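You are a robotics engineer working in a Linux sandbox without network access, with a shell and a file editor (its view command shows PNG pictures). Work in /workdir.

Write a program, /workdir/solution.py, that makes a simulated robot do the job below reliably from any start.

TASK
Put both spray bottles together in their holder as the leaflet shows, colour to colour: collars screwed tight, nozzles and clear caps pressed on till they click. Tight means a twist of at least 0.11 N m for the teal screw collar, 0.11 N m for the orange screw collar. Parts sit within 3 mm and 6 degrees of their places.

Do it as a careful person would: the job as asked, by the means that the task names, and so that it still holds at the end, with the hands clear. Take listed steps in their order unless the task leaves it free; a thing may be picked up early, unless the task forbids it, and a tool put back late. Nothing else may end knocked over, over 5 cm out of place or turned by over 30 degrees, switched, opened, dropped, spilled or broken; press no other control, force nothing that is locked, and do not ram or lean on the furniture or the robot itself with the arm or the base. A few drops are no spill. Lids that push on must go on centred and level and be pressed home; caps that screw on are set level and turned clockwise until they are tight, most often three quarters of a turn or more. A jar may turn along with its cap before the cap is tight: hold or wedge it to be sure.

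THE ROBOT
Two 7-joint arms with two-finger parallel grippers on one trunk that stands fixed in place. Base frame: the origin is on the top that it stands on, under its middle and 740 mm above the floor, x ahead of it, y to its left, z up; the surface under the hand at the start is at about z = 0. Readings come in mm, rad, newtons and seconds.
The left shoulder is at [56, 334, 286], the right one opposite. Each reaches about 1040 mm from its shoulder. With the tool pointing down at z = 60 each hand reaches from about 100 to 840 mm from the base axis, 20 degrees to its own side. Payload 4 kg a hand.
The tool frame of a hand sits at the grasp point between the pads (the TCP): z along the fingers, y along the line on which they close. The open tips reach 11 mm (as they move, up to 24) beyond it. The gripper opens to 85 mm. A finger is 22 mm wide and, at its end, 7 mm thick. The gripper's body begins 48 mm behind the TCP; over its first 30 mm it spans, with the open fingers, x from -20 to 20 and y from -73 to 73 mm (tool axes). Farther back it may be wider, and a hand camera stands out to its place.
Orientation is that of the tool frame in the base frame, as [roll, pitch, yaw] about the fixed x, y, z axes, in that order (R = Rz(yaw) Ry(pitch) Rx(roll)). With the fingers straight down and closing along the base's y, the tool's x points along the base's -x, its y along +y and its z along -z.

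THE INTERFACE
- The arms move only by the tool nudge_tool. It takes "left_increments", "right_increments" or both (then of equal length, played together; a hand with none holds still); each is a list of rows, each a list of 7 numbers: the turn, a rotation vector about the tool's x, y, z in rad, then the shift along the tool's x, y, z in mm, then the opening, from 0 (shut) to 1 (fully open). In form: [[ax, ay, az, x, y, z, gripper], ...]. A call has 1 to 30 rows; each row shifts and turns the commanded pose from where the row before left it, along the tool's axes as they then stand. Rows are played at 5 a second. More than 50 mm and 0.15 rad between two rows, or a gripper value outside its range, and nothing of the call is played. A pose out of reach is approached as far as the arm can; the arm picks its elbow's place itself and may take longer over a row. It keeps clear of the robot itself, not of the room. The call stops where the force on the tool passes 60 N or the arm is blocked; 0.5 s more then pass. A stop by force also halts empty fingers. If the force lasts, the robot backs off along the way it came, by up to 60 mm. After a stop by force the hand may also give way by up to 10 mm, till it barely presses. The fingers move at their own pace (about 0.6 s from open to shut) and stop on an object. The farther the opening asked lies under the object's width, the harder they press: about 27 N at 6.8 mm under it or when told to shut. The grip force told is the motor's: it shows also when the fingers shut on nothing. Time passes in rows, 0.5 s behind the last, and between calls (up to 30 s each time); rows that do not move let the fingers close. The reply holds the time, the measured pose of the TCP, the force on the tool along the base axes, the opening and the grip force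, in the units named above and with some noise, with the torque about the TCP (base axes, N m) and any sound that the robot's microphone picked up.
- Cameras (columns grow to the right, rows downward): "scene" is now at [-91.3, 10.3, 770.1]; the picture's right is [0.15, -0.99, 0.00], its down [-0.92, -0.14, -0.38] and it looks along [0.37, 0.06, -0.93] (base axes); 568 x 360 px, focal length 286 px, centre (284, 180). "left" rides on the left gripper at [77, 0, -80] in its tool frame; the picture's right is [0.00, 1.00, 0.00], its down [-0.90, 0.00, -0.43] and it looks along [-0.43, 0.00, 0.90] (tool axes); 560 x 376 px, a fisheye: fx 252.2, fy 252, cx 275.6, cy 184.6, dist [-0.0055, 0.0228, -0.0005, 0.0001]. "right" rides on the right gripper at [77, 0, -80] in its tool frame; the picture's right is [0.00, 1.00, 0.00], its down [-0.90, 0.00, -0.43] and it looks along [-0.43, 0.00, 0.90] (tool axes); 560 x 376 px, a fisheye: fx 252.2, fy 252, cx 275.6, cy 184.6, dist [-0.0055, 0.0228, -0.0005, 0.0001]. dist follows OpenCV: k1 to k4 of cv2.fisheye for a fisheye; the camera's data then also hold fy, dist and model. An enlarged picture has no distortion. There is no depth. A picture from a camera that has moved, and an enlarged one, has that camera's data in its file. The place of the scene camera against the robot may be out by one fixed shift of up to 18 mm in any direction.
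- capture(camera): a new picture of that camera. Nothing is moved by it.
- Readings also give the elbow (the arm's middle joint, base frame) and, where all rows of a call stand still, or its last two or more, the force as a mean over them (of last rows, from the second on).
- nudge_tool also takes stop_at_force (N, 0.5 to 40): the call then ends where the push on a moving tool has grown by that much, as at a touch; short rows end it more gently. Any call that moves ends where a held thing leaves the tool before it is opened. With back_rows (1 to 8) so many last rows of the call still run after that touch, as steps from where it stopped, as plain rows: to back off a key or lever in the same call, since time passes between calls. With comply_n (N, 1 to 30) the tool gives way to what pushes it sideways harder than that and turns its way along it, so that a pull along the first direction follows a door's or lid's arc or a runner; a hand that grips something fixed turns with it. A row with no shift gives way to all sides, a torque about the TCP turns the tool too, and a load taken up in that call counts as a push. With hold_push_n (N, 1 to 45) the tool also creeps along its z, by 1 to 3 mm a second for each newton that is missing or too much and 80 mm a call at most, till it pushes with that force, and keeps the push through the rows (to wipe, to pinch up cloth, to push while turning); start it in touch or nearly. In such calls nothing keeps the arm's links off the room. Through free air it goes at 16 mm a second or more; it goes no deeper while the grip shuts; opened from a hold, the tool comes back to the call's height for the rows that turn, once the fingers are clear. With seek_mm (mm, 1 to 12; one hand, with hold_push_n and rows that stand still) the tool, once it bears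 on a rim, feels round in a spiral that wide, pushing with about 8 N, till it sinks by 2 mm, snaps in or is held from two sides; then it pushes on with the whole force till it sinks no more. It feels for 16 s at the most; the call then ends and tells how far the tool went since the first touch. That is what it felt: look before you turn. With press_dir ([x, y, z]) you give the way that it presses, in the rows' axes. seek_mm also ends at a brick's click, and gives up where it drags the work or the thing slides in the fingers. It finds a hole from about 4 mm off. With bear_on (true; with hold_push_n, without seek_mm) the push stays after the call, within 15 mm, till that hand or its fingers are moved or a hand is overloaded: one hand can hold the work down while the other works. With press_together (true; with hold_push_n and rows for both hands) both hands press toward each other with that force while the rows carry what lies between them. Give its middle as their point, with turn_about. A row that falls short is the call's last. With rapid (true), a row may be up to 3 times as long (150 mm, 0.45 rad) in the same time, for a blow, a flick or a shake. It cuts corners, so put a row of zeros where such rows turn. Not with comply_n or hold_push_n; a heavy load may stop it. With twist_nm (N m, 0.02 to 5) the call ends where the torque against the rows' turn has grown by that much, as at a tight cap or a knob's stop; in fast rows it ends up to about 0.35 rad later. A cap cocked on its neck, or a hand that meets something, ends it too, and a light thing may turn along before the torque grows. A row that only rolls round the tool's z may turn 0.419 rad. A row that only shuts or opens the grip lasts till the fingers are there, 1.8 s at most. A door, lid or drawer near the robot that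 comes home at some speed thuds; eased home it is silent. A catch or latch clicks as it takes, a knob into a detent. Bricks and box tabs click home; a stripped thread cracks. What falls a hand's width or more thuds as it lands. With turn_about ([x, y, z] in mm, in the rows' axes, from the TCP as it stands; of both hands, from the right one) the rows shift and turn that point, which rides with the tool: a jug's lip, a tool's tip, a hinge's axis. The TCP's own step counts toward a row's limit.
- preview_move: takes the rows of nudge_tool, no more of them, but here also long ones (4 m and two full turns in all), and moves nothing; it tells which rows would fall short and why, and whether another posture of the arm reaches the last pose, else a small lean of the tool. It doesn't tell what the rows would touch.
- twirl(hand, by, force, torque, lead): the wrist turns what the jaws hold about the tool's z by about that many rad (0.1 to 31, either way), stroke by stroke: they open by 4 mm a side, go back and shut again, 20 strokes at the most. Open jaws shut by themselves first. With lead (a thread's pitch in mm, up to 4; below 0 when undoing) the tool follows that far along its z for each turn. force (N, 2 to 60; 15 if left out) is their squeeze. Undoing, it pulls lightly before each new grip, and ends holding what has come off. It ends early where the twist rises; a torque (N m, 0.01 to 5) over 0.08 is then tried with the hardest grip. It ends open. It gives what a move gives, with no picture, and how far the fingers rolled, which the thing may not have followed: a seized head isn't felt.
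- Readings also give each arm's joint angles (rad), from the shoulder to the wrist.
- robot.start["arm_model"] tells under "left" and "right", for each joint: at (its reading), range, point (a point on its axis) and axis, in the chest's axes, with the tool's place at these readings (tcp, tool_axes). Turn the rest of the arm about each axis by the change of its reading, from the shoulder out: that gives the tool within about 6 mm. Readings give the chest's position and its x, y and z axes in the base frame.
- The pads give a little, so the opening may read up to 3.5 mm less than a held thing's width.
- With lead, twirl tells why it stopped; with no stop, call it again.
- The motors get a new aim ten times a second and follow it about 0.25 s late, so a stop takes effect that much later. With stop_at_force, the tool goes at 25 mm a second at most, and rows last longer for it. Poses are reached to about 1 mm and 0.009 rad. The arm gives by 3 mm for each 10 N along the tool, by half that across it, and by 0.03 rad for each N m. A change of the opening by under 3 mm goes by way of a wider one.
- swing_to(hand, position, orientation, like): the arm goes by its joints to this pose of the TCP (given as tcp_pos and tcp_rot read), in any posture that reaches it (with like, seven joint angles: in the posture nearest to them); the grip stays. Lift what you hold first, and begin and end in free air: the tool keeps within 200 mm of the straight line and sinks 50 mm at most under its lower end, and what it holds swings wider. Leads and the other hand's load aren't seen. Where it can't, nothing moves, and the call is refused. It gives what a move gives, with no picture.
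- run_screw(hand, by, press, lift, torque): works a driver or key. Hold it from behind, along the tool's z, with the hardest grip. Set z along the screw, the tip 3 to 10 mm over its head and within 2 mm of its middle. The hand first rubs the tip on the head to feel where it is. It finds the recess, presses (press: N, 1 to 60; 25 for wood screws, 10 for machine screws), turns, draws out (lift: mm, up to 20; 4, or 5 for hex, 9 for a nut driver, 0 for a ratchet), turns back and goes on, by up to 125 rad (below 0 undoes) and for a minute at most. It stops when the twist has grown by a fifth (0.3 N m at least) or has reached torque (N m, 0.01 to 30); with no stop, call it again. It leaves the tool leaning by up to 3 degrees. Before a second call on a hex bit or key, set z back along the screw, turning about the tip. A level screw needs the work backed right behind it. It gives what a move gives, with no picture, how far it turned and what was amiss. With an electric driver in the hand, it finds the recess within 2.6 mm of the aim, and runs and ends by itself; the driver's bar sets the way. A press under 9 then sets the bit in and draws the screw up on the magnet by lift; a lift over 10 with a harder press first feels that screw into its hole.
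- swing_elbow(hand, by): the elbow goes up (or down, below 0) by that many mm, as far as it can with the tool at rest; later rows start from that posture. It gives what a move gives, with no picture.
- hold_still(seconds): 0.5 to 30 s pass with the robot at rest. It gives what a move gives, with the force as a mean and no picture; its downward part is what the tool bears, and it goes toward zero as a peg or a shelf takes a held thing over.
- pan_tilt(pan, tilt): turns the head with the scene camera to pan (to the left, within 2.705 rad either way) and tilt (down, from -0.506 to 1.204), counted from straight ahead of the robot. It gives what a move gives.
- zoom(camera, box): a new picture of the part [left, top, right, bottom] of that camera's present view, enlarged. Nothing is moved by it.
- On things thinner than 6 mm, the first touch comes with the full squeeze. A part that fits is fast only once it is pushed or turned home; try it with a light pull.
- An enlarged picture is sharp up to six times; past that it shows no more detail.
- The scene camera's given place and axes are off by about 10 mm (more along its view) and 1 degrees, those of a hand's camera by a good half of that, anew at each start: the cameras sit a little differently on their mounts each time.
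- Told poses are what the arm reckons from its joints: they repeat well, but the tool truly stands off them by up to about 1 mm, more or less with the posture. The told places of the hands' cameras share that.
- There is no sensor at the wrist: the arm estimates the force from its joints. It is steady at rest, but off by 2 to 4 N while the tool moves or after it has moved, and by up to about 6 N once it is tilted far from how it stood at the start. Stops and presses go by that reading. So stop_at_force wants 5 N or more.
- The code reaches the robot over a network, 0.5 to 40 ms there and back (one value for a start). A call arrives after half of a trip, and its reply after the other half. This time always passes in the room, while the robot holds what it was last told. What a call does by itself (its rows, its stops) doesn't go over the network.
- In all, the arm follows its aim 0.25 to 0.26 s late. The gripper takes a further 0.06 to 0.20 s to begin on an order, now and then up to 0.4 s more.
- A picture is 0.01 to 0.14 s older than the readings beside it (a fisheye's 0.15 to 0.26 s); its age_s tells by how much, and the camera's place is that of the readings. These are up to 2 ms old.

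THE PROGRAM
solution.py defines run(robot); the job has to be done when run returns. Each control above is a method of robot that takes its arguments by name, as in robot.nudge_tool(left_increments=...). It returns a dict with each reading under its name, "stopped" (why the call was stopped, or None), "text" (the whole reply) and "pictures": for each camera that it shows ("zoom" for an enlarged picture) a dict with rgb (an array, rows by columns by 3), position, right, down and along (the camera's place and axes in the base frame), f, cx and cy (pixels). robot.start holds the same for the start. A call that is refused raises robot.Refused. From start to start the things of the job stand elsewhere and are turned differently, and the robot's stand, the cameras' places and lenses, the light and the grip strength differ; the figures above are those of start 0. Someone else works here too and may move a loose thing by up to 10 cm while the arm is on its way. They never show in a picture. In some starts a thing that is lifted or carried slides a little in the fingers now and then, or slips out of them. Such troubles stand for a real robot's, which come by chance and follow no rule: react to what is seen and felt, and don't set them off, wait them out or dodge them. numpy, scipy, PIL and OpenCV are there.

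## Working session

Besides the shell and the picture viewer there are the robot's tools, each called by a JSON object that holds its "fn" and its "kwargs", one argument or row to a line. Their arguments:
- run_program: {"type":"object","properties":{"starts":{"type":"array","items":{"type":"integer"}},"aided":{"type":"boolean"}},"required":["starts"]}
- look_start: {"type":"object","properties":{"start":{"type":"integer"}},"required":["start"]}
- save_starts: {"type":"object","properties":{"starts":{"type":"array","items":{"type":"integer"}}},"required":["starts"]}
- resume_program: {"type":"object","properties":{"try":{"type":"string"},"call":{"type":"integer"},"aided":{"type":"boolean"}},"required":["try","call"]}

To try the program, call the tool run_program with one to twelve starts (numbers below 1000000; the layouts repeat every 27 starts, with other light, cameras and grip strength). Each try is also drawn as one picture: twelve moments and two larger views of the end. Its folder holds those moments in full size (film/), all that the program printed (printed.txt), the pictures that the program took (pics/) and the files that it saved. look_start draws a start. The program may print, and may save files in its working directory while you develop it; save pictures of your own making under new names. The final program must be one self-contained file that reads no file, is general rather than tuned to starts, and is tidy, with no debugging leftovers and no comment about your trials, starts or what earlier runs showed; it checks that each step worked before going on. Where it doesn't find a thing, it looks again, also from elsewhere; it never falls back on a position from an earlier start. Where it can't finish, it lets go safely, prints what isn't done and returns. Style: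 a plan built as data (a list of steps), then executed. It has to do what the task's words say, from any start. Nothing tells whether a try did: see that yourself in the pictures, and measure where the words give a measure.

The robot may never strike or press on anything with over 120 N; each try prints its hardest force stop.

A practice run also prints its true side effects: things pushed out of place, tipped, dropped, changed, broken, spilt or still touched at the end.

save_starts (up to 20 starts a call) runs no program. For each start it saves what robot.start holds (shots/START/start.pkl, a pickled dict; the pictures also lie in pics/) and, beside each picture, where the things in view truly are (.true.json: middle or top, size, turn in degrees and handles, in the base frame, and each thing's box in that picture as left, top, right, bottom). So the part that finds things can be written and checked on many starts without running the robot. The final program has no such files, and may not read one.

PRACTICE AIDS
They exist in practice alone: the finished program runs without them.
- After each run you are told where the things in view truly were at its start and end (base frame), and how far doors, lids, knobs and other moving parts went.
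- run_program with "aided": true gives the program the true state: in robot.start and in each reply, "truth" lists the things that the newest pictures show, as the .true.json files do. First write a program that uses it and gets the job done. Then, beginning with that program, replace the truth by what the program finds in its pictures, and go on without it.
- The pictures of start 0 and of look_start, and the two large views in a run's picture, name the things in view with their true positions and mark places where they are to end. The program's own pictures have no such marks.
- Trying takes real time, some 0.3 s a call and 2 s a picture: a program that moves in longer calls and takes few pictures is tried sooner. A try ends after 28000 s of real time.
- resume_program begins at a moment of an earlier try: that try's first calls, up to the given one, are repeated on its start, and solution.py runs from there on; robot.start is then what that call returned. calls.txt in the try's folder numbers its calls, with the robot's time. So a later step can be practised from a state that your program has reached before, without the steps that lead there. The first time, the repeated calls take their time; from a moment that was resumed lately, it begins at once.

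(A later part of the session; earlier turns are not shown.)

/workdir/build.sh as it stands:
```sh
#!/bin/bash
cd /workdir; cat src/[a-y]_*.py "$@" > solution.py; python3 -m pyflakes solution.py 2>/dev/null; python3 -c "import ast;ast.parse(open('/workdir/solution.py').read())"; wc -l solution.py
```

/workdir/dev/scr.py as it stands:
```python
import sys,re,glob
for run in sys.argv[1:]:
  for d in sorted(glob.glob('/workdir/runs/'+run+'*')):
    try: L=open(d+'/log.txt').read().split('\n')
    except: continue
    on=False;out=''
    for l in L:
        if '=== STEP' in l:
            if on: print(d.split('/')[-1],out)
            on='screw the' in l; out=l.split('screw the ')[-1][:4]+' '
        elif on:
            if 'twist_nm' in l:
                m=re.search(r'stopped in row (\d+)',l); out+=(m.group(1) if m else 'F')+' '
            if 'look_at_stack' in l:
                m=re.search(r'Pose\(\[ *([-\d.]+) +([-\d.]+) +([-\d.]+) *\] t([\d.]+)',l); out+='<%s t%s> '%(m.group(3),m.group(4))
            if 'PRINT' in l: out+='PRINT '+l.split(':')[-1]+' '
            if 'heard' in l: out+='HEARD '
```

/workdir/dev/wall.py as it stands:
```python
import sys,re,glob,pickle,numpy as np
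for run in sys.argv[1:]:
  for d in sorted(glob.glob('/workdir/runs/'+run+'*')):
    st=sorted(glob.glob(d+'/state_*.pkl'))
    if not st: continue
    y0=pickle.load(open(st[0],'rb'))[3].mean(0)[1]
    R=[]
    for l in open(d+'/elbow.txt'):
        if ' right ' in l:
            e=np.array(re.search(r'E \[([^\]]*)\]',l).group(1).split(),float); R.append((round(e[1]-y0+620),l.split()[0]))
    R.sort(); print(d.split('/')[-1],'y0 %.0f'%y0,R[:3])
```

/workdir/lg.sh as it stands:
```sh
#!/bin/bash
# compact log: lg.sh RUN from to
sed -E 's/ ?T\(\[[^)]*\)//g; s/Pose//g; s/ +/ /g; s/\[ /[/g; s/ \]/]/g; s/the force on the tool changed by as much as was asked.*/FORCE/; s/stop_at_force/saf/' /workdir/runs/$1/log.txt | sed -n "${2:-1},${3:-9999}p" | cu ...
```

```bash
cd /workdir; ./lg.sh 047_start108 9 45 240; sed -n 60,80p runs/047_start121/calls.txt | cut -c1-260; ls runs/047_start121 runs/047_start121/film; ls runs/047_start121/pics | sed -n 25,60p
```

```text
 74.6 #50 tune [[0.62 2.11 7.1 -0. -0. -0.] [[290.17 140.1 37.] [290.33 50.13 37.]]]
 74.6 #50 calibrate 2 [5.47 -3.95 -7.98] [7.4 2.27 -17.24] miss 0.35
 74.6 #50 get_ready [pump ([364.93 345.98 68.] t0.0 h0 s0.00) m1.00 pump ([369.44 -154. 68.] t0.0 h0 s0.00) m1.00 nozzle ([58.75 -482.07 8.91] t160.7 h-40 s0.41) m0.29 teal bottle ([150.93 -36.04 16.51] t90.3 h-174 s0.74) m0.48 cap ([210.66
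 74.6 #50 === STEP stand the teal bottle in the teal ring real 189
 105.3 #58 inspect teal bottle ([150.93 -36.04 16.51] t90.3 h-174 s0.74) m0.48 -> teal bottle ([151.16 -36.29 16.8] t90.0 h-173 s0.66) m1.00 
 105.3 #58 choose_grasp Grasp(right [167.06 -34.46 28.8] x[0.99 0.11 0.] z[0. -0. -1.] o51 c209)
 117.6 #62 lastlook ([150.92 -36.23 16.8] t90.0 h-174 s0.63) shift [-0.24 0.06 0.]
 121.3 #65 right [166.7 -34.8 28.2] F [0.8, 1.3, 0.1] w 51.1 g 0.0 {'saf': 8} 
 122.9 #66 right [166.8 -34.8 28.1] F [0.5, 1.1, 0.1] w 34.0 g 23.3 
 124.8 #67 right [166. -34.7 195.1] F [0.3, 0.1, -1.1] w 25.2 g 0.1 ['stopped in row 6 (right hand): the held thing left the tool; the commanded pose is now the measured one']
 124.8 #67 PRINT stand the teal bottle in the teal ring: the teal bottle has left the fingers
 138.0 #75 look_at_stack left teal Top64.0 ([296.66 139.71 64.57] t0.6 h-7 s0.06) 
 147.7 #81 look_at_stack left teal Top64.0 ([282.78 141.88 66.87] t0.7 h-94 s0.11) 
 155.9 #90 survey [pump ([364.93 345.98 68.] t0.0 h0 s0.00) m1.00 pump ([369.44 -154. 68.] t0.0 h0 s0.00) m1.00 nozzle ([58.75 -482.07 8.91] t160.7 h-40 s0.41) m0.29 nozzle ([131.38 -231.66 7.44] t89.5 h164 s0.42) m0.24 nozzle ([204.37 -25.
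 183.7 #97 inspect teal bottle ([159.12 -27.61 16.57] t89.8 h-175 s0.74) m0.47 -> teal bottle ([159.57 -27.69 16.8] t90.0 h-175 s0.68) m1.00 
 183.7 #97 choose_grasp Grasp(right [175.51 -26.22 28.8] x[1. 0.09 0.] z[0. -0. -1.] o51 c209)
 194.7 #101 lastlook ([159.42 -27.87 16.8] t90.0 h-175 s0.67) shift [-0.16 -0.18 -0.]
 198.4 #104 right [175. -26.2 28.1] F [0.4, 0.9, -1.4] w 50.9 g 0.1 {'saf': 8} 
 199.9 #105 right [175. -26.2 28.] F [0.2, 0.8, -1.3] w 33.6 g 21.1 
 202.5 #108 look_at_load ([-15.65 0. 11.23] t89.9 h-180 s0.67) -> ([-15.34 0.4 11.12] t89.8 h-180 s0.70) world ([160.14 -28.33 196.41] t90.1 h-175 s0.70)
 202.5 #108 choose_grasp Grasp(right [273.73 -62.46 37.8] x[0.63 0.78 0.] z[0. -0. -1.] o51 c207)
 202.5 #108 choose_grasp Grasp(right [261.97 -59.04 37.8] x[-0.11 0.99 0.] z[0. 0. -1.] o51 c208)
 202.5 #108 choose_grasp Grasp(left [262.73 -75.06 36.19] x[0.86 0.09 0.5] z[0.5 0.05 -0.87] o51 c82)
 202.5 #108 choose_resting_place [[278.93 -72.84 37.03] [0. -0. -1.] teal bottle ([263.72 -74.95 25.8] t90.0 h-174 s0.00) m2.00]
 215.3 #112 right [279.2 -72.8 37.4] F [0.5, 0.4, -0.1] w 33.6 g 21.5 {'saf': 6} 
 216.7 #113 right [279.2 -72.9 37.3] F [0.5, 0.3, -0.5] w 45.6 g 0.1 
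 228.3 #122 inspect teal bottle ([263.72 -74.95 25.8] t90.0 h-174 s0.00) m2.00 -> teal bottle ([263.97 -77.42 25.8] t90.0 h-174 s0.62) m1.00 
 228.3 #122 choose_grasp Grasp(left [262.97 -77.53 36.19] x[0.86 0.09 0.5] z[0.5 0.05 -0.87] o51 c82)
 243.1 #127 lastlook ([266.01 -77.68 25.8] t90.0 h-173 s0.62) shift [2.04 -0.26 -0.]
 247.1 #130 left [265.6 -77.9 36.5] F [-0.4, -1.7, 1.1] w 51.1 g 0.2 {'saf': 8} 
 248.7 #131 left [265.6 -77.9 36.4] F [-0.5, -1.4, 0.8] w 33.1 g 18.9 
 251.3 #134 look_at_load ([-4.89 0. 9.41] t119.8 h180 s0.62) -> ([-4.59 -0.53 9.57] t119.7 h-180 s0.53) world ([266.5 -76.88 196.71] t90.1 h-174 s0.53)
 251.3 #134 choose_grasp Grasp(left [421.01 226.48 88.] x[0.97 -0.26 -0.] z[-0. -0. -1.] o51 c8)
 251.3 #134 choose_resting_place [[417.58 216.46 58.91] [0.24 0.83 -0.5] teal bottle ([421.01 226.48 58.] t0.0 h0 s0.00) m2.00]
 266.6 #140 left [417.5 216.7 59.6] F [1.6, -2.1, 2.0] w 32.9 g 18.6 {'saf': 6} 
 267.7 #141 left [417.6 216.8 58.5] F [2.0, -2.4, -0.7] w 45.1 g 0.0 
 282.9 #151 inspect teal bottle ([421.01 226.48 58.] t0.0 h0 s0.00) m2.00 -> teal bottle ([420.36 220.33 58.] t0.0 h-180 s0.79) m1.00 
60 117.8 s nudge_tool
61 118.7 s nudge_tool
62 118.7 s zoom
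63 119.4 s nudge_tool
64 120.3 s nudge_tool
65 122.7 s nudge_tool
66 124.3 s nudge_tool
67 126.2 s nudge_tool
68 127.2 s nudge_tool
69 127.2 s zoom
70 131.9 s swing_to
71 133.6 s swing_to
72 134.6 s nudge_tool
73 134.6 s zoom
74 136.9 s nudge_tool
75 137.8 s nudge_tool
76 137.8 s zoom
77 143.2 s swing_to
78 144.2 s nudge_tool
79 144.2 s zoom
80 146.4 s nudge_tool
runs/047_start121:
calls.txt
elbow.txt
film
film.png
log.txt
looks.pkl
pics
printed.txt
solution.py
state_50.pkl
state_526.pkl
state_562.pkl
state_639.pkl
state_653.pkl
state_689.pkl
state_756.pkl
state_791.pkl
state_826.pkl

runs/047_start121/film:
00_0s.png
01_53s.png
02_126s.png
03_203s.png
04_309s.png
05_500s.png
06_666s.png
07_843s.png
08_1015s.png
09_1195s.png
10_1444s.png
11_1750s.png
024_zoom.json
024_zoom.png
028_zoom.json
028_zoom.png
031_zoom.json
031_zoom.png
035_zoom.json
035_zoom.png
043_zoom.json
043_zoom.png
046_zoom.json
046_zoom.png
050_zoom.json
050_zoom.png
053_zoom.json
053_zoom.png
057_zoom.json
057_zoom.png
060_zoom.json
060_zoom.png
066_zoom.json
066_zoom.png
067_zoom.json
067_zoom.png
071_zoom.json
071_zoom.png
076_zoom.json
076_zoom.png
084_zoom.json
084_zoom.png
089_zoom.json
089_zoom.png
092_zoom.json
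092_zoom.png
096_zoom.json
096_zoom.png
```

View /workdir/runs/047_start121/film.png

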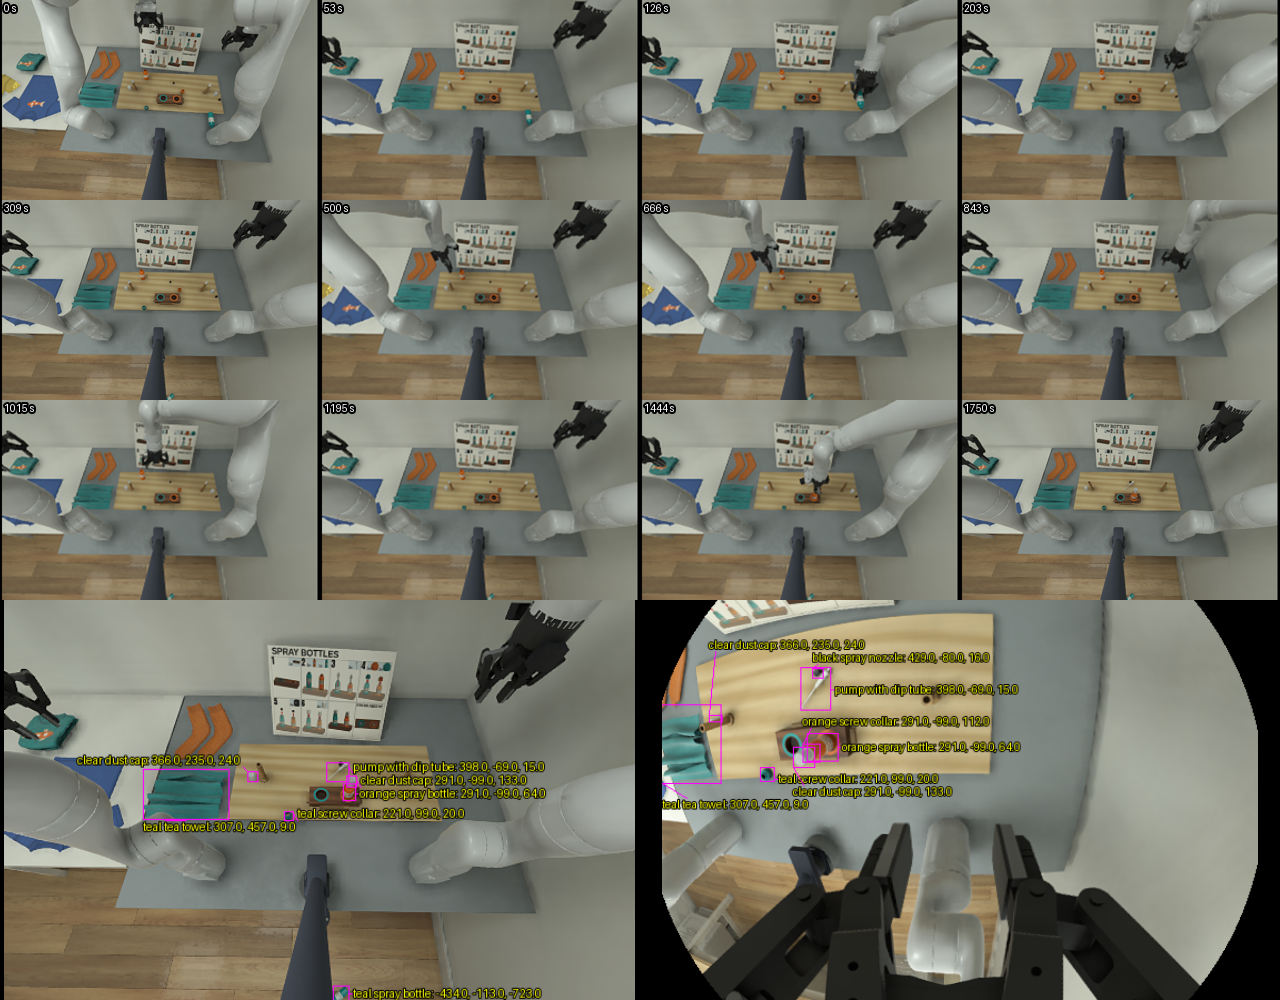

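```bash
cd /workdir; cat src/a_head.py src/d_scene.py; grep -l leant runs/047*/log.txt; python3 dev/wall.py 047; cat runs/047*/printed.txt | sort | uniq -c | sort -rn | head -30
```

```text
"""Puts two spray bottles together in their holder. Lengths are in mm, in the base frame."""
from dataclasses import dataclass
from functools import lru_cache
from itertools import product

import cv2
import numpy as np
from scipy.optimize import least_squares
from scipy.spatial.transform import Rotation

UP = np.array([0.0, 0.0, 1.0])


def unit(v):
    return v / np.maximum(np.linalg.norm(v, axis=-1, keepdims=True), 1e-9)


def turn(rotation_vector):
    return Rotation.from_rotvec(rotation_vector).as_matrix()


def upright(axis):
    """The shortest turn that takes the vertical to that axis."""
    return Rotation.align_vectors([axis], [UP])[0].as_matrix()


def heading(degrees):
    return np.array([np.cos(np.radians(degrees)), np.sin(np.radians(degrees)), 0.0])


def angle(a, b):
    return np.degrees(np.arccos(np.clip(unit(a) @ unit(b), -1, 1)))


def gap(a, b):
    """Distance between two points as seen from above."""
    return np.linalg.norm((np.asarray(a)[..., :2] - np.asarray(b)[..., :2]), axis=-1)


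@dataclass
class Pose:
    """Where a round part is: its middle, and its axis from foot to top."""
    middle: np.ndarray
    axis: np.ndarray
    score: float = 0.0

    @property
    def tilt(self):
        return angle(self.axis, UP)

    def out_of(self, position, axes):
        """This pose, given in a tool's frame, in the base frame."""
        return Pose(position + axes @ self.middle, axes @ self.axis, self.score)

    def into(self, position, axes):
        """This pose in a tool's frame."""
        return Pose(axes.T @ (self.middle - position), axes.T @ self.axis, self.score)


# ---------------------------------------------------------------- the work place

BOARD_TOP, TOWEL_TOP, HOLDER_TOP, STAND_TOP = 9.0, 20.0, 37.0, 101.0
CLEAR_HEIGHT = 180.0


@dataclass(eq=False)
class Thing:
    """A part and its pose. One that sits on a stand or on a bottle shows only above the height perch."""
    kind: Kind
    pose: Pose
    merit: float = 1.0
    perch: float = 0.0
    stack: str = ""

    def shows(self, points):
        return points[:, 2] > self.perch - 0.5 if self.perch else np.ones(len(points), bool)


class Frame:
    """Axes set by the holder's two rings: ahead, across to the left, and up."""

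    def __init__(self, rings):
        across = unit(rings[0] - rings[1])
        across = across * np.sign(across[1])
        self.axes = np.array([np.cross(across, UP), across, UP]).T
        self.origin = rings.mean(0) * [1, 1, 0]

    def point(self, ahead, across, z):
        return self.origin + self.axes @ [ahead, across, z]

    def measure(self, points):
        return np.moveaxis((points - self.origin) @ self.axes, -1, 0)


class Scene:
    """The board with its pump stands, the holder, and what has been seen on and round them."""

    def __init__(self, rings):
        self.board = self.holder = Frame(rings)
        self.rings = dict(zip(COLOURS, rings))
        self.stands = [self.board.point(75, side * 250, STAND_TOP) for side in (1, -1)]
        self.loose = [Thing(PUMPS, PUMP.standing(stand, STAND_TOP - FLANGE), 1, STAND_TOP) for stand in self.stands]
        self.built, self.shunned = [], []

    def place_holder(self, rings):
        """Notes where the holder is now; what stands in it has gone along."""
        for colour, ring in zip(COLOURS, rings):
            for thing in self.built:
                if thing.stack == colour:
                    thing.pose.middle += ring - self.rings[colour]
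            self.rings[colour] = ring
        self.holder = Frame(rings)

    def ground(self, points, margin=0.0):
        """The height of the table, the board or the holder under these points, or within margin of them."""
        level = 0.0
        for frame, middle, deep, wide, top in ((self.board, 75, 155, 360, BOARD_TOP), (self.holder, 0, 43, 96, 19),
                                               (self.holder, 0, 33, 86, HOLDER_TOP)):
            ahead, across, _ = frame.measure(points)
            level = np.where((np.abs(ahead - middle) < deep + margin) & (np.abs(across) < wide + margin), top, level)
        return level

    def from_wall(self, points):
        return self.board.measure(points)[1] + 620

    def within(self, points):
        """Which points are in front of the leaflet, off the wall and away from the robot's own columns."""
        ahead, across, z = self.board.measure(points)
        free = (self.from_wall(points) > 30) & ((ahead < 240 + 0.2 * z) | (np.abs(across) > 330) | (z > 290))
        for column, radius in (((60, 330), 50), ((60, -330), 50), ((0, 0), 62)):
            free &= gap(points, column) > radius
        return free

    def room(self, points, margin, but=()):
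        """How high the lowest of these points stays over whatever is under it or within margin of that."""
        ahead, across, _ = self.board.measure(points)
        over_towel = (np.abs(ahead - 16) < 101 + margin) & (np.abs(across - 512) < 120 + margin)
        level = np.maximum(self.ground(points, margin), over_towel * TOWEL_TOP)
        for stand in self.stands:
            distance = gap(points, stand) - margin
            level = np.maximum(level, np.where(distance < 10, STAND_TOP, np.where(distance < 17, 16, 0)))
        for thing in self.loose + self.built:
            if thing in but:
                continue
            shape, pose = thing.kind.shape, thing.pose
            lean = np.linalg.norm(pose.axis[:2])
            way = heading(np.degrees(np.arctan2(pose.axis[1], pose.axis[0])))
            along, aside = np.abs((points - pose.middle) @ np.array([way, [-way[1], way[0], 0]]).T).T
            beyond = np.maximum(along - shape.height / 2 * lean, 0) / (shape.radius * abs(pose.axis[2]) + margin + 0.01)
            under = np.hypot(beyond, aside / (shape.radius + margin)) < 1
            level = np.maximum(level, under * (pose.middle[2] + shape.drop(-pose.axis)))
        return (points[:, 2] - level).min()

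    def in_sight(self, thing, eye):
        """Whether nothing stands between a part and an eye."""
        line = thing.pose.middle + unit(eye - thing.pose.middle) * np.arange(8, 120, 3)[:, None]
        return thing.perch > 0 or self.room(line, 3, [thing]) > 0

    def open_places(self):
        """Places on the board, those with the most space round them first."""
        places = np.array([self.board.point(ahead, across, BOARD_TOP)
                           for ahead in range(-30, 151, 20) for across in range(-210, 211, 20)])
        edge = [self.holder.point(ahead, across, 0) for ahead in (-40, 40) for across in range(-90, 91, 30)]
        space = [gap(places, point) for point in edge + self.shunned] + [gap(places, stand) - 35 for stand in self.stands]
        space += [gap(places, thing.pose.middle) - thing.kind.shape.height / 2 for thing in self.loose]
        space = np.min(space, axis=0) * (self.ground(places) == BOARD_TOP)
        return places[np.argsort(-np.minimum(space, 75) + 0.05 * gap(places, self.board.origin))][:(space > 30).sum()]

    def pump_astray(self):
        return sum(thing.kind is PUMPS for thing in self.loose + self.built) < len(self.stands)

    def scan(self, view):
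        """Notes the loose parts that a picture shows. Bigger parts come first and claim their pixels."""
        claimed = np.zeros(view.rgb.shape[:2], bool)
        known = [(RING, Pose(ring, UP)) for ring in self.rings.values()]
        known += [(PUMP_TOP, PUMP_TOP.standing(stand, STAND_TOP)) for stand in self.stands]
        for shape, pose in known + [(thing.kind.shape, thing.pose) for thing in self.built]:
            claimed |= view.cover(shape, pose, 2)
        found = []
        for kind in KINDS:
            for pixel in spots(view, kind)[:12] if kind is not FALLEN_PUMPS or self.pump_astray() else []:
                column, row = pixel.astype(int)
                point = view.on_level(pixel, 15)
                if claimed[row, column] or point[0] < 0 or not self.within(point):
                    continue
                pose = lies(kind, view, pixel, self.ground)[0]
                merit = pose.score * contrast(kind, pose, view)
                if merit > 0.2 and pose.score > 0.4:
                    found.append(Thing(kind, pose, merit))
                    claimed |= view.cover(kind.shape, pose, 1)
        for thing in found:
            self.note(thing)
        return found

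    def scan_closely(self, view):
        """Scans a picture taken from near by. Shadows may pass for nozzles from afar: doubtful ones have to show anew."""
        self.loose = [thing for thing in self.loose if thing.kind is not NOZZLES or thing.merit > 0.35
                      or not view.shows(view.project(thing.pose.middle), 40)]
        return self.scan(view)

    def note(self, thing):
        """Adds a loose part, in place of an earlier sighting of it."""
        self.forget(thing)
        self.loose.append(thing)

    def forget(self, thing):
        self.loose = [other for other in self.loose if other.kind is not thing.kind
                      or gap(other.pose.middle, thing.pose.middle) > 6 + thing.kind.shape.radius]


def find_rings(views):
    """The holder's two rings in pictures of the table, as (view, place) for each colour; None if they are not there."""
    found = {colour: [] for colour in COLOURS}
    for colour, candidates in found.items():
        for view, hollow in product(views, (True, False)):
            for pixel in spots(view, Kind("ring", RING, colour), 0.05, hollow)[:6]:
                ring = ring_edges(view, view.on_level(pixel, HOLDER_TOP), 26)[0]
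                if ring.score > 0.45:
                    candidates.append((view, ring))
    pairs = [(a, b) for a in found["teal"] for b in found["orange"] if abs(gap(a[1].middle, b[1].middle) - 90) < 8]
    best = max(pairs, key=lambda pair: pair[0][1].score + pair[1][1].score, default=None)
    return best and [(view, ring.middle) for view, ring in best]


def sight(view, k, place, reach):
    """One ring in one picture, as calibrate takes it; an empty list if it does not show."""
    ring, pixels, radii = ring_edges(view, place, reach)
    return [(view, k, pixels, radii)] if ring.score > 0.45 else []


047_start108 y0 95 [(189, '562'), (189, '563'), (189, '69')]
047_start110 y0 95 [(189, '625'), (190, '226'), (190, '87')]
047_start111 y0 95 [(178, '581'), (178, '582'), (183, '577')]
047_start115 y0 -5 [(104, '576'), (105, '577'), (131, '571')]
047_start116 y0 -6 [(263, '56'), (263, '57'), (265, '52')]
047_start118 y0 95 [(190, '2'), (190, '261'), (190, '429')]
047_start119 y0 145 [(125, '52'), (125, '53'), (126, '56')]
047_start121 y0 -56 [(292, '502'), (293, '246'), (293, '247')]
047_start122 y0 95 [(170, '476'), (170, '477'), (175, '472')]
047_start125 y0 145 [(139, '569'), (140, '236'), (141, '456')]
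047_start128 y0 -55 [(266, '532'), (266, '533'), (272, '527')]
047_start131 y0 44 [(239, '346'), (240, '457'), (241, '2')]
     11 Both spray bottles are put together.
      7 stand the teal bottle in the teal ring: no teal bottle is to be found
      2 stand the teal bottle in the teal ring: the teal bottle has left the fingers
      2 press a nozzle onto the teal bottle: the nozzle is no longer where it was
      2 press a cap onto the orange bottle: the cap is no longer where it was
      1 set the orange collar on the orange bottle: the orange collar is no longer where it was
      1 put a pump into the teal bottle: the pump has left the fingers
      1 put a pump into the orange bottle: the pump has left the fingers
      1 press a nozzle onto the teal bottle: the nozzle has left the fingers
      1 press a nozzle onto the orange bottle: the nozzle has left the fingers
      1 Not done: stand the teal bottle in the teal ring; put a pump into the teal bottle; centre the pump on the teal
```

```bash
cd /workdir; for d in runs/0[34]*; do if grep -q "left the fingers" $d/printed.txt 2>/dev/null; then echo "$d: $(grep 'left the fingers' $d/printed.txt | sed 's/.*: the //; s/ has left the fingers//' | tr '\n' ',') => $(tail -1 $d/printed.txt | cut -c1-60)"; fi; done; ls -d runs/0[34]* | wc -l; grep -h "held thing left" runs/0[34]*/log.txt | cut -c1-110
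```

```text
runs/032_start30: orange bottle, => Both spray bottles are put together.
runs/032_start38: teal collar, => Not done: put a pump into the orange bottle; centre the pump
runs/035_start33: orange bottle, => Not done: stand the orange bottle in the orange ring; put a 
runs/035_start36: pump, => Both spray bottles are put together.
runs/035_start42: pump, => Both spray bottles are put together.
runs/041_start46: teal bottle, => Both spray bottles are put together.
runs/041_start51: pump, => Both spray bottles are put together.
runs/045_start77: nozzle, => Both spray bottles are put together.
runs/045_start90: nozzle,cap, => Both spray bottles are put together.
runs/045_start98: pump, => Both spray bottles are put together.
runs/047_start108: teal bottle, => Both spray bottles are put together.
runs/047_start111: nozzle, => Both spray bottles are put together.
runs/047_start119: nozzle, => Both spray bottles are put together.
runs/047_start121: teal bottle,pump, => Not done: stand the teal bottle in the teal ring; put a pump
runs/047_start122: pump, => Both spray bottles are put together.
70
 169.2 #104    left [259.2  58.4 259.3] F [0.8, 0.2, 0.3] w 24.3 g 0.1  ['stopped (left hand): the held thing 
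1249.2 #611    left [307.2 186.  208.3] F [-0.5, -1.2, 1.6] w 18.4 g 0.0  ['heard: thud', 'stopped (left hand)
 180.2 #104    left [244.5   2.2 259.1] F [-0.5, -0.7, -0.8] w 24.4 g 0.0  ['heard: thud', 'stopped (left hand
 321.7 #214    right [289.6  -0.7 295.5] F [1.2, 1.3, -0.2] w 2.4 g 0.0  ['heard: thud', 'stopped (right hand)
 225.7 #140    left [251.7  52.9 296. ] F [-0.4, 0.9, -2.8] w 3.2 g 0.0  ['heard: thud', 'stopped (left hand):
 117.1 #68    right [294.2  42.  259.6] F [0.2, -2.2, -0.3] w 24.8 g 0.1  ['heard: thud', 'stopped (right hand
 308.0 #195    right [ 286.  -117.5  297.1] F [1.4, -0.4, 0.1] w 3.7 g 0.1  ['heard: thud', 'stopped (right ha
1219.2 #775    right [421.5  39.   53. ] F [-2.6, -0.4, -2.4] w 5.2 g 0.1  ['stopped in row 2 (right hand): th
1219.2 #775 PRINT press a nozzle onto the orange bottle: the right arm fell short (stopped in row 2 (right han
 735.2 #497    right [422.8  58.9 206.8] F [1.0, -0.3, -0.4] w 6.6 g 0.1  ['stopped (right hand): the held thi
 735.2 #497 PRINT press a nozzle onto the orange bottle: the right arm fell short (stopped (right hand): the h
1004.5 #635    left [314.8 101.9 216.1] F [0.0, -1.9, -1.5] w 15.2 g 0.0  ['heard: thud', 'stopped (left hand)
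 258.2 #165    left [335.  254.3 296.9] F [0.0, 1.3, -0.6] w 2.7 g 0.0  ['heard: thud', 'stopped (left hand): 
 124.8 #67    right [166.  -34.7 195.1] F [0.3, 0.1, -1.1] w 25.2 g 0.1  ['stopped in row 6 (right hand): the 
 750.1 #483    left [245.9 144.2 206.5] F [-0.7, 0.4, -0.2] w 5.2 g 0.1  ['heard: thud', 'stopped (left hand):
 861.0 #550    left [385.9 199.2 212.8] F [1.0, -0.1, 3.0] w 6.4 g 0.1  ['heard: thud', 'stopped (left hand): 
 131.9 #70    right [ 251.1 -230.   206.1] F [0.3, -0.2, 0.4] w 27.5 g 0.0  ['heard: thud', 'stopped (right ha
1339.8 #580    left [293.5 -96.  297. ] F [-1.0, -1.0, 1.3] w 2.9 g 0.0  ['heard: thud', 'stopped (left hand):
 262.7 #165    left [280.6 191.9 295.8] F [1.2, -0.8, 1.3] w 3.6 g 0.1  ['heard: thud', 'stopped (left hand): 
```

```bash
cd /workdir; cat runs/035_start33/printed.txt | cut -c1-200 | head -12; grep -n "held thing left" -A14 runs/035_start33/log.txt | cut -c1-260 | head -40; for r in 032_start30 041_start46; do grep -n "held thing left" -B3 -A7 runs/$r/log.txt | cut -c1-240 | head -14; done
```

```text
stand the orange bottle in the orange ring: the orange bottle has left the fingers
stand the orange bottle in the orange ring: the right arm has no way there
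stand the orange bottle in the orange ring: the right arm has no way there
stand the orange bottle in the orange ring: the right arm has no way there
stand the orange bottle in the orange ring: the right arm has no way there
stand the orange bottle in the orange ring: the right arm has no way there
stand the orange bottle in the orange ring: the right arm has no way there
stand the orange bottle in the orange ring: the right arm has no way there
put a pump into the teal bottle: the right arm has no way there
put a pump into the teal bottle: the right arm has no way there
put a pump into the teal bottle: the right arm has no way there
put a pump into the teal bottle: the right arm has no way there
34: 180.2 #104    left [244.5   2.2 259.1] F [-0.5, -0.7, -0.8] w 24.4 g 0.0  ['heard: thud', 'stopped (left hand): the held thing left the tool; the commanded pose is now the measured one']
35- 180.2 #104 PRINT stand the orange bottle in the orange ring: the orange bottle has left the fingers
36- 190.0 #110 look_at_stack  left orange Top64.0 Pose([247.09   0.87  63.93] t0.7 h-111 s0.09) T([240.0, 90.0, 64.0] t0) T([405.0, -34.0, 26.0] t90) T([315.0, -205.0, 68.0] t0) T([315.0, 295.0, 68.0] t0) T([426.0, -67.0, 20.0] t0) T([368.0, -124.0, 20.0] t0) 
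37- 197.9 #116 look_at_stack  left orange Top64.0 Pose([234.19  -1.79  64.3 ] t0.3 h-46 s0.09) T([240.0, 90.0, 64.0] t0) T([405.0, -34.0, 26.0] t90) T([315.0, -205.0, 68.0] t0) T([315.0, 295.0, 68.0] t0) T([426.0, -67.0, 20.0] t0) T([368.0, -124.0, 20.0] t0) T
38- 205.3 #125 survey  [pump Pose([314.55 296.21  68.  ] t0.0 h0 s0.00) m1.00 pump Pose([ 317.   -203.79   68.  ] t0.0 h0 s0.00) m1.00 nozzle Pose([271.05 -91.81  16.48] t90.0 h-147 s0.47) m0.22 nozzle Pose([ 159.85 -342.17    7.33] t89.4 h102 s0.46) m0.24 noz
39- 236.3 #132 inspect orange bottle Pose([404.76 -32.44  25.8 ] t94.0 h-105 s0.65) m0.36 -> orange bottle Pose([404.76 -34.57  26.  ] t90.0 h-107 s0.58) m1.00 T([240.0, 90.0, 64.0] t0) T([405.0, -34.0, 26.0] t90)
40- 236.3 #132 choose_grasp  Grasp(right [407.33 -26.35  35.46] x[0.23 0.75 0.62] z[ 0.18  0.59 -0.79] o51 c78)
41- 249.4 #136 lastlook Pose([404.97 -33.67  26.  ] t90.0 h-107 s0.60) shift [ 0.2  0.9 -0. ]
42- 253.4 #139    right [407.3 -25.2  35.3] F [2.2, 0.1, 0.6] w 51.2 g 0.0 {'stop_at_force': 8} 
43- 254.5 #140    right [407.2 -25.   35.4] F [1.7, 1.7, 1.3] w 33.6 g 28.0  
44- 257.2 #143 look_at_load Pose([-12.83   0.     1.95] t127.8 h-180 s0.60) -> Pose([-12.86   0.16   0.67] t127.9 h-180 s0.42) world Pose([404.91 -34.66 198.46] t90.1 h-107 s0.42)T([240.0, 90.0, 64.0] t0) T([405.0, -34.0, 198.0] t90)
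45- 257.2 #143 choose_grasp  Grasp(right [370.33 136.48  88.  ] x[0.5  0.87 0.  ] z[ 0. -0. -1.] o51 c11)
46- 257.2 #143 choose_resting_place  [[372.16 128.23  48.36] [-0.16  0.77 -0.62] orange bottle Pose([370.33 136.48  58.  ] t0.0 h0 s0.00) m2.00]
47- 259.2 #153 PRINT stand the orange bottle in the orange ring: the right arm has no way there
48- 260.2 #155 look_at_load Pose([-12.86   0.16   0.67] t127.9 h-180 s0.42) -> Pose([-12.91   0.16   1.13] t127.9 h-179 s0.41) world Pose([404.89 -34.82 278.27] t90.1 h-108 s0.41)T([240.0, 90.0, 64.0] t0) T([405.0, -34.0, 278.0] t90)
29- 163.0 #101    left [392.5 165.3  87.8] F [-0.4, -1.4, 2.6] w 51.1 g 0.1 {'stop_at_force': 8} 
30- 164.6 #102    left [392.4 165.3  87.8] F [-0.6, -1.1, 1.4] w 33.6 g 30.2  
31- 169.2 #104 NEWPOS orange spray bottle [330. 100.  58.] 0 135.0
32: 169.2 #104    left [259.2  58.4 259.3] F [0.8, 0.2, 0.3] w 24.3 g 0.1  ['stopped (left hand): the held thing left the tool; the commanded pose is now the measured one']
33- 169.2 #104 PRINT stand the orange bottle in the orange ring: the orange bottle has left the fingers
34- 178.7 #110 look_at_stack  left orange Top64.0 Pose([245.98  49.21  64.18] t0.7 h34 s0.11) T([241.0, 140.0, 64.0] t0) T([330.0, 100.0, 58.0] t0) T([315.0, -155.0, 68.0] t0) T([315.0, 345.0, 68.0] t0) T([185.0, 347.0, 20.0] t0) T([255.0, 
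35- 187.0 #116 look_at_stack  left orange Top64.0 Pose([233.74  47.79  64.14] t0.6 h-135 s0.08) T([241.0, 140.0, 64.0] t0) T([330.0, 100.0, 58.0] t0) T([315.0, -155.0, 68.0] t0) T([315.0, 345.0, 68.0] t0) T([185.0, 347.0, 20.0] t0) T([255.0
36- 194.3 #125 survey  [pump Pose([312.15 345.35  68.  ] t0.0 h0 s0.00) m1.00 pump Pose([ 317.62 -154.62   68.  ] t0.0 h0 s0.00) m1.00 orange collar Pose([439.77 184.29  24.76] t20.6 h-46 s0.43) m0.24 nozzle Pose([307.29 -87.14  16.62] t89.
37- 221.4 #132 inspect orange bottle Pose([329.61 100.14  57.78] t0.1 h-138 s0.65) m0.42 -> orange bottle Pose([329.86  99.47  58.  ] t0.0 h-146 s0.72) m1.00 T([241.0, 140.0, 64.0] t0) T([330.0, 100.0, 58.0] t0)
38- 221.4 #132 choose_grasp  Grasp(left [329.86  99.47  88.  ] x[ 0.71 -0.71  0.  ] z[ 0.  0. -1.] o51 c7)
39- 226.8 #136 lastlook Pose([329.86  99.21  58.  ] t0.0 h-103 s0.72) shift [-0.   -0.25 -0.  ]
17- 110.6 #65    right [453.   65.2  87.7] F [0.7, -0.6, 1.7] w 51.2 g 0.0 {'stop_at_force': 8} 
18- 112.2 #66    right [453.1  65.2  87.9] F [0.9, -1.1, 1.9] w 33.1 g 20.5  
19- 117.1 #68 NEWPOS teal spray bottle [402.  92.  26.] 90 121.0
20: 117.1 #68    right [294.2  42.  259.6] F [0.2, -2.2, -0.3] w 24.8 g 0.1  ['heard: thud', 'stopped (right hand): the held thing left the tool; the commanded pose is now the measured one']
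21- 117.1 #68 PRINT stand the teal bottle in the teal ring: the teal bottle has left the fingers
22- 126.7 #74 look_at_stack  right teal Top64.0 Pose([288.5   45.33  67.07] t0.7 h-61 s0.12) T([402.0, 92.0, 26.0] t90) T([451.0, 202.0, 58.0] t0) T([365.0, -255.0, 68.0] t0) T([365.0, 245.0, 68.0] t0) T([451.0, -116.0, 20.0] t0) T([451.0, 
23- 134.7 #80 look_at_stack  right teal Top64.0 Pose([296.02  42.54  64.35] t0.2 h-26 s0.14) T([402.0, 92.0, 26.0] t90) T([451.0, 202.0, 58.0] t0) T([365.0, -255.0, 68.0] t0) T([365.0, 245.0, 68.0] t0) T([451.0, -116.0, 20.0] t0) T([451.0, 
24- 138.6 #89 survey  [pump Pose([366.59 245.38  68.  ] t0.0 h0 s0.00) m1.00 pump Pose([ 365.85 -254.62   68.  ] t0.0 h0 s0.00) m1.00 nozzle Pose([291.45 175.67  16.5 ] t89.8 h-114 s0.47) m0.20 cap Pose([ 245.59 -280.62   23.9 ] t2.3 h138 s
25- 171.8 #96 inspect teal bottle Pose([403.97  91.39  26.01] t90.5 h32 s0.64) m0.39 -> teal bottle Pose([404.08  92.99  26.  ] t90.0 h31 s0.61) m1.00 T([402.0, 92.0, 26.0] t90) T([451.0, 202.0, 58.0] t0)
26- 171.8 #96 choose_grasp  Grasp(left [404.94  93.51  43.71] x[ 0.74  0.45 -0.5 ] z[-0.43 -0.26 -0.87] o51 c76)
27- 178.8 #100 lastlook Pose([403.19  92.38  26.  ] t90.0 h31 s0.64) shift [-0.89 -0.6   0.  ]
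```

View /workdir/runs/035_start33/film.png

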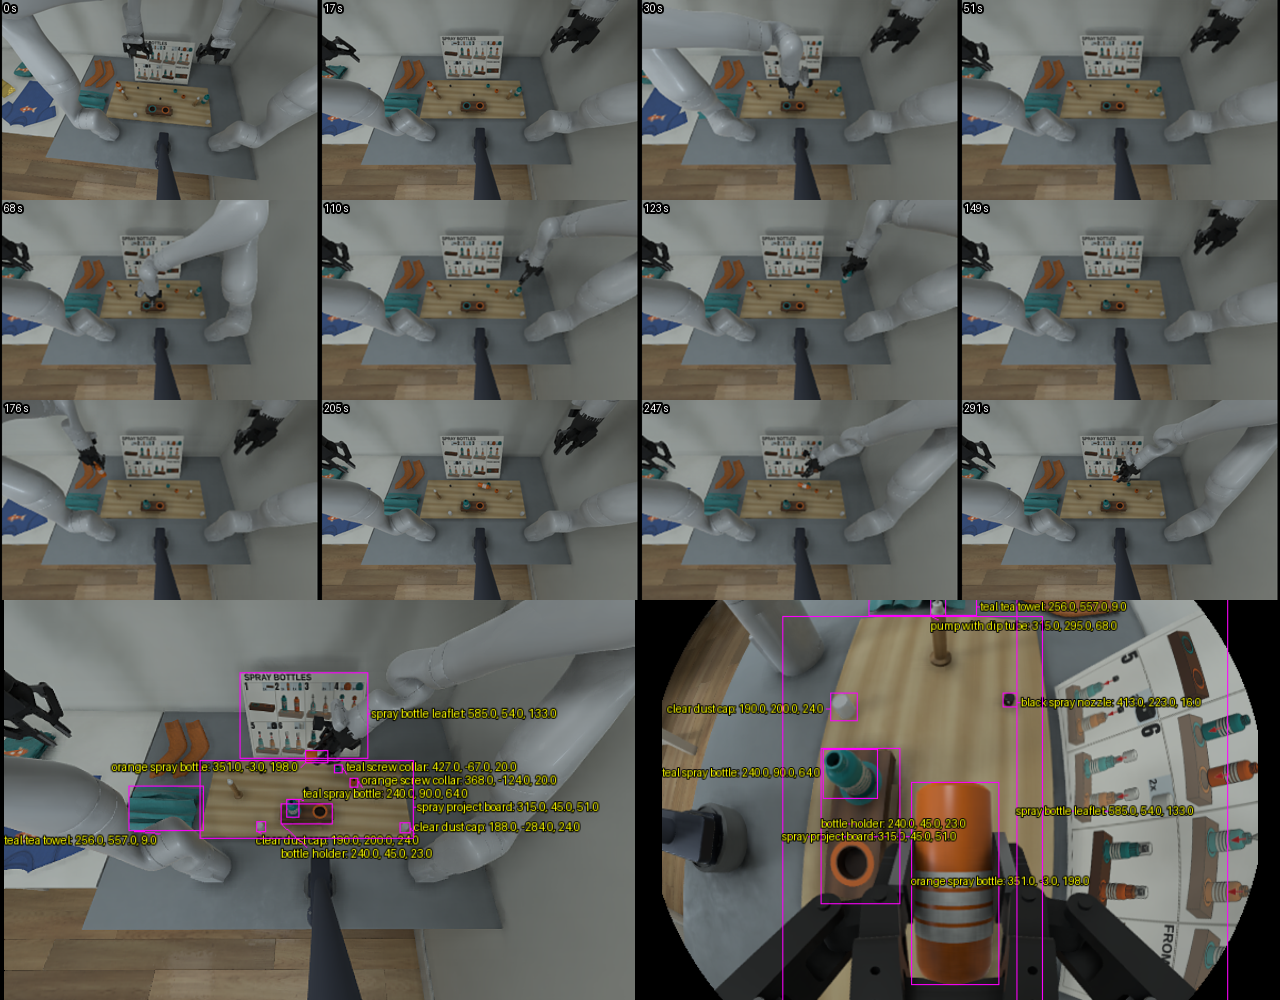

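```bash
cd /workdir; ./build.sh dev/dbg.py; wc -l solution.py; python3 dev/scr.py 047 | head -30
```

```text
1719 solution.py
1719 solution.py
047_start108 teal <119.74 t0.3> 2 2 <111.68 t0.4> 
047_start108 oran <119.47 t0.5> 2 2 <111.25 t0.8> 
047_start110 teal <120.34 t0.4> 3 3 <112. t0.5> 
047_start110 oran <119.73 t0.2> 2 3 <112.7 t0.4> 
047_start111 teal <119.8 t0.6> 2 3 <111.88 t0.5> 
047_start111 oran <119.35 t0.8> 2 3 <112.18 t0.6> 
047_start115 teal <120.32 t0.4> 2 3 <112.17 t0.4> 
047_start115 oran <120.15 t0.2> 3 2 <111.78 t0.4> 
047_start116 teal <119.8 t0.1> 2 3 <113.11 t0.4> 
047_start116 oran <120.27 t0.2> 2 3 <112.4 t0.6> 
047_start118 teal <120.29 t0.6> 2 3 <112.07 t0.4> 
047_start118 oran <120.4 t0.3> 2 3 <112.42 t0.7> 
047_start119 teal <120.16 t0.1> 2 2 <112.24 t0.1> 
047_start119 oran <119.55 t0.3> 3 2 <112.02 t0.3> 
047_start121 oran <119.91 t0.3> 2 3 <112.72 t0.6> 
047_start122 teal <119.95 t0.2> 4 3 <112.21 t0.2> 
047_start122 oran <120.01 t0.5> 3 2 <111.95 t0.2> 
047_start125 teal <119.83 t0.2> 2 3 <111.98 t0.5> 
047_start125 oran <120.01 t0.5> 2 3 <112.03 t0.3> 
047_start128 teal <119.85 t0.6> 3 3 <112.12 t0.4> 
047_start128 oran <120.03 t0.9> 2 2 <111.9 t0.5> 
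047_start131 teal <120.8 t0.2> 2 3 <112.32 t0.4> 
047_start131 oran <120.19 t0.3> 2 3 <112.19 t0.6> 
```

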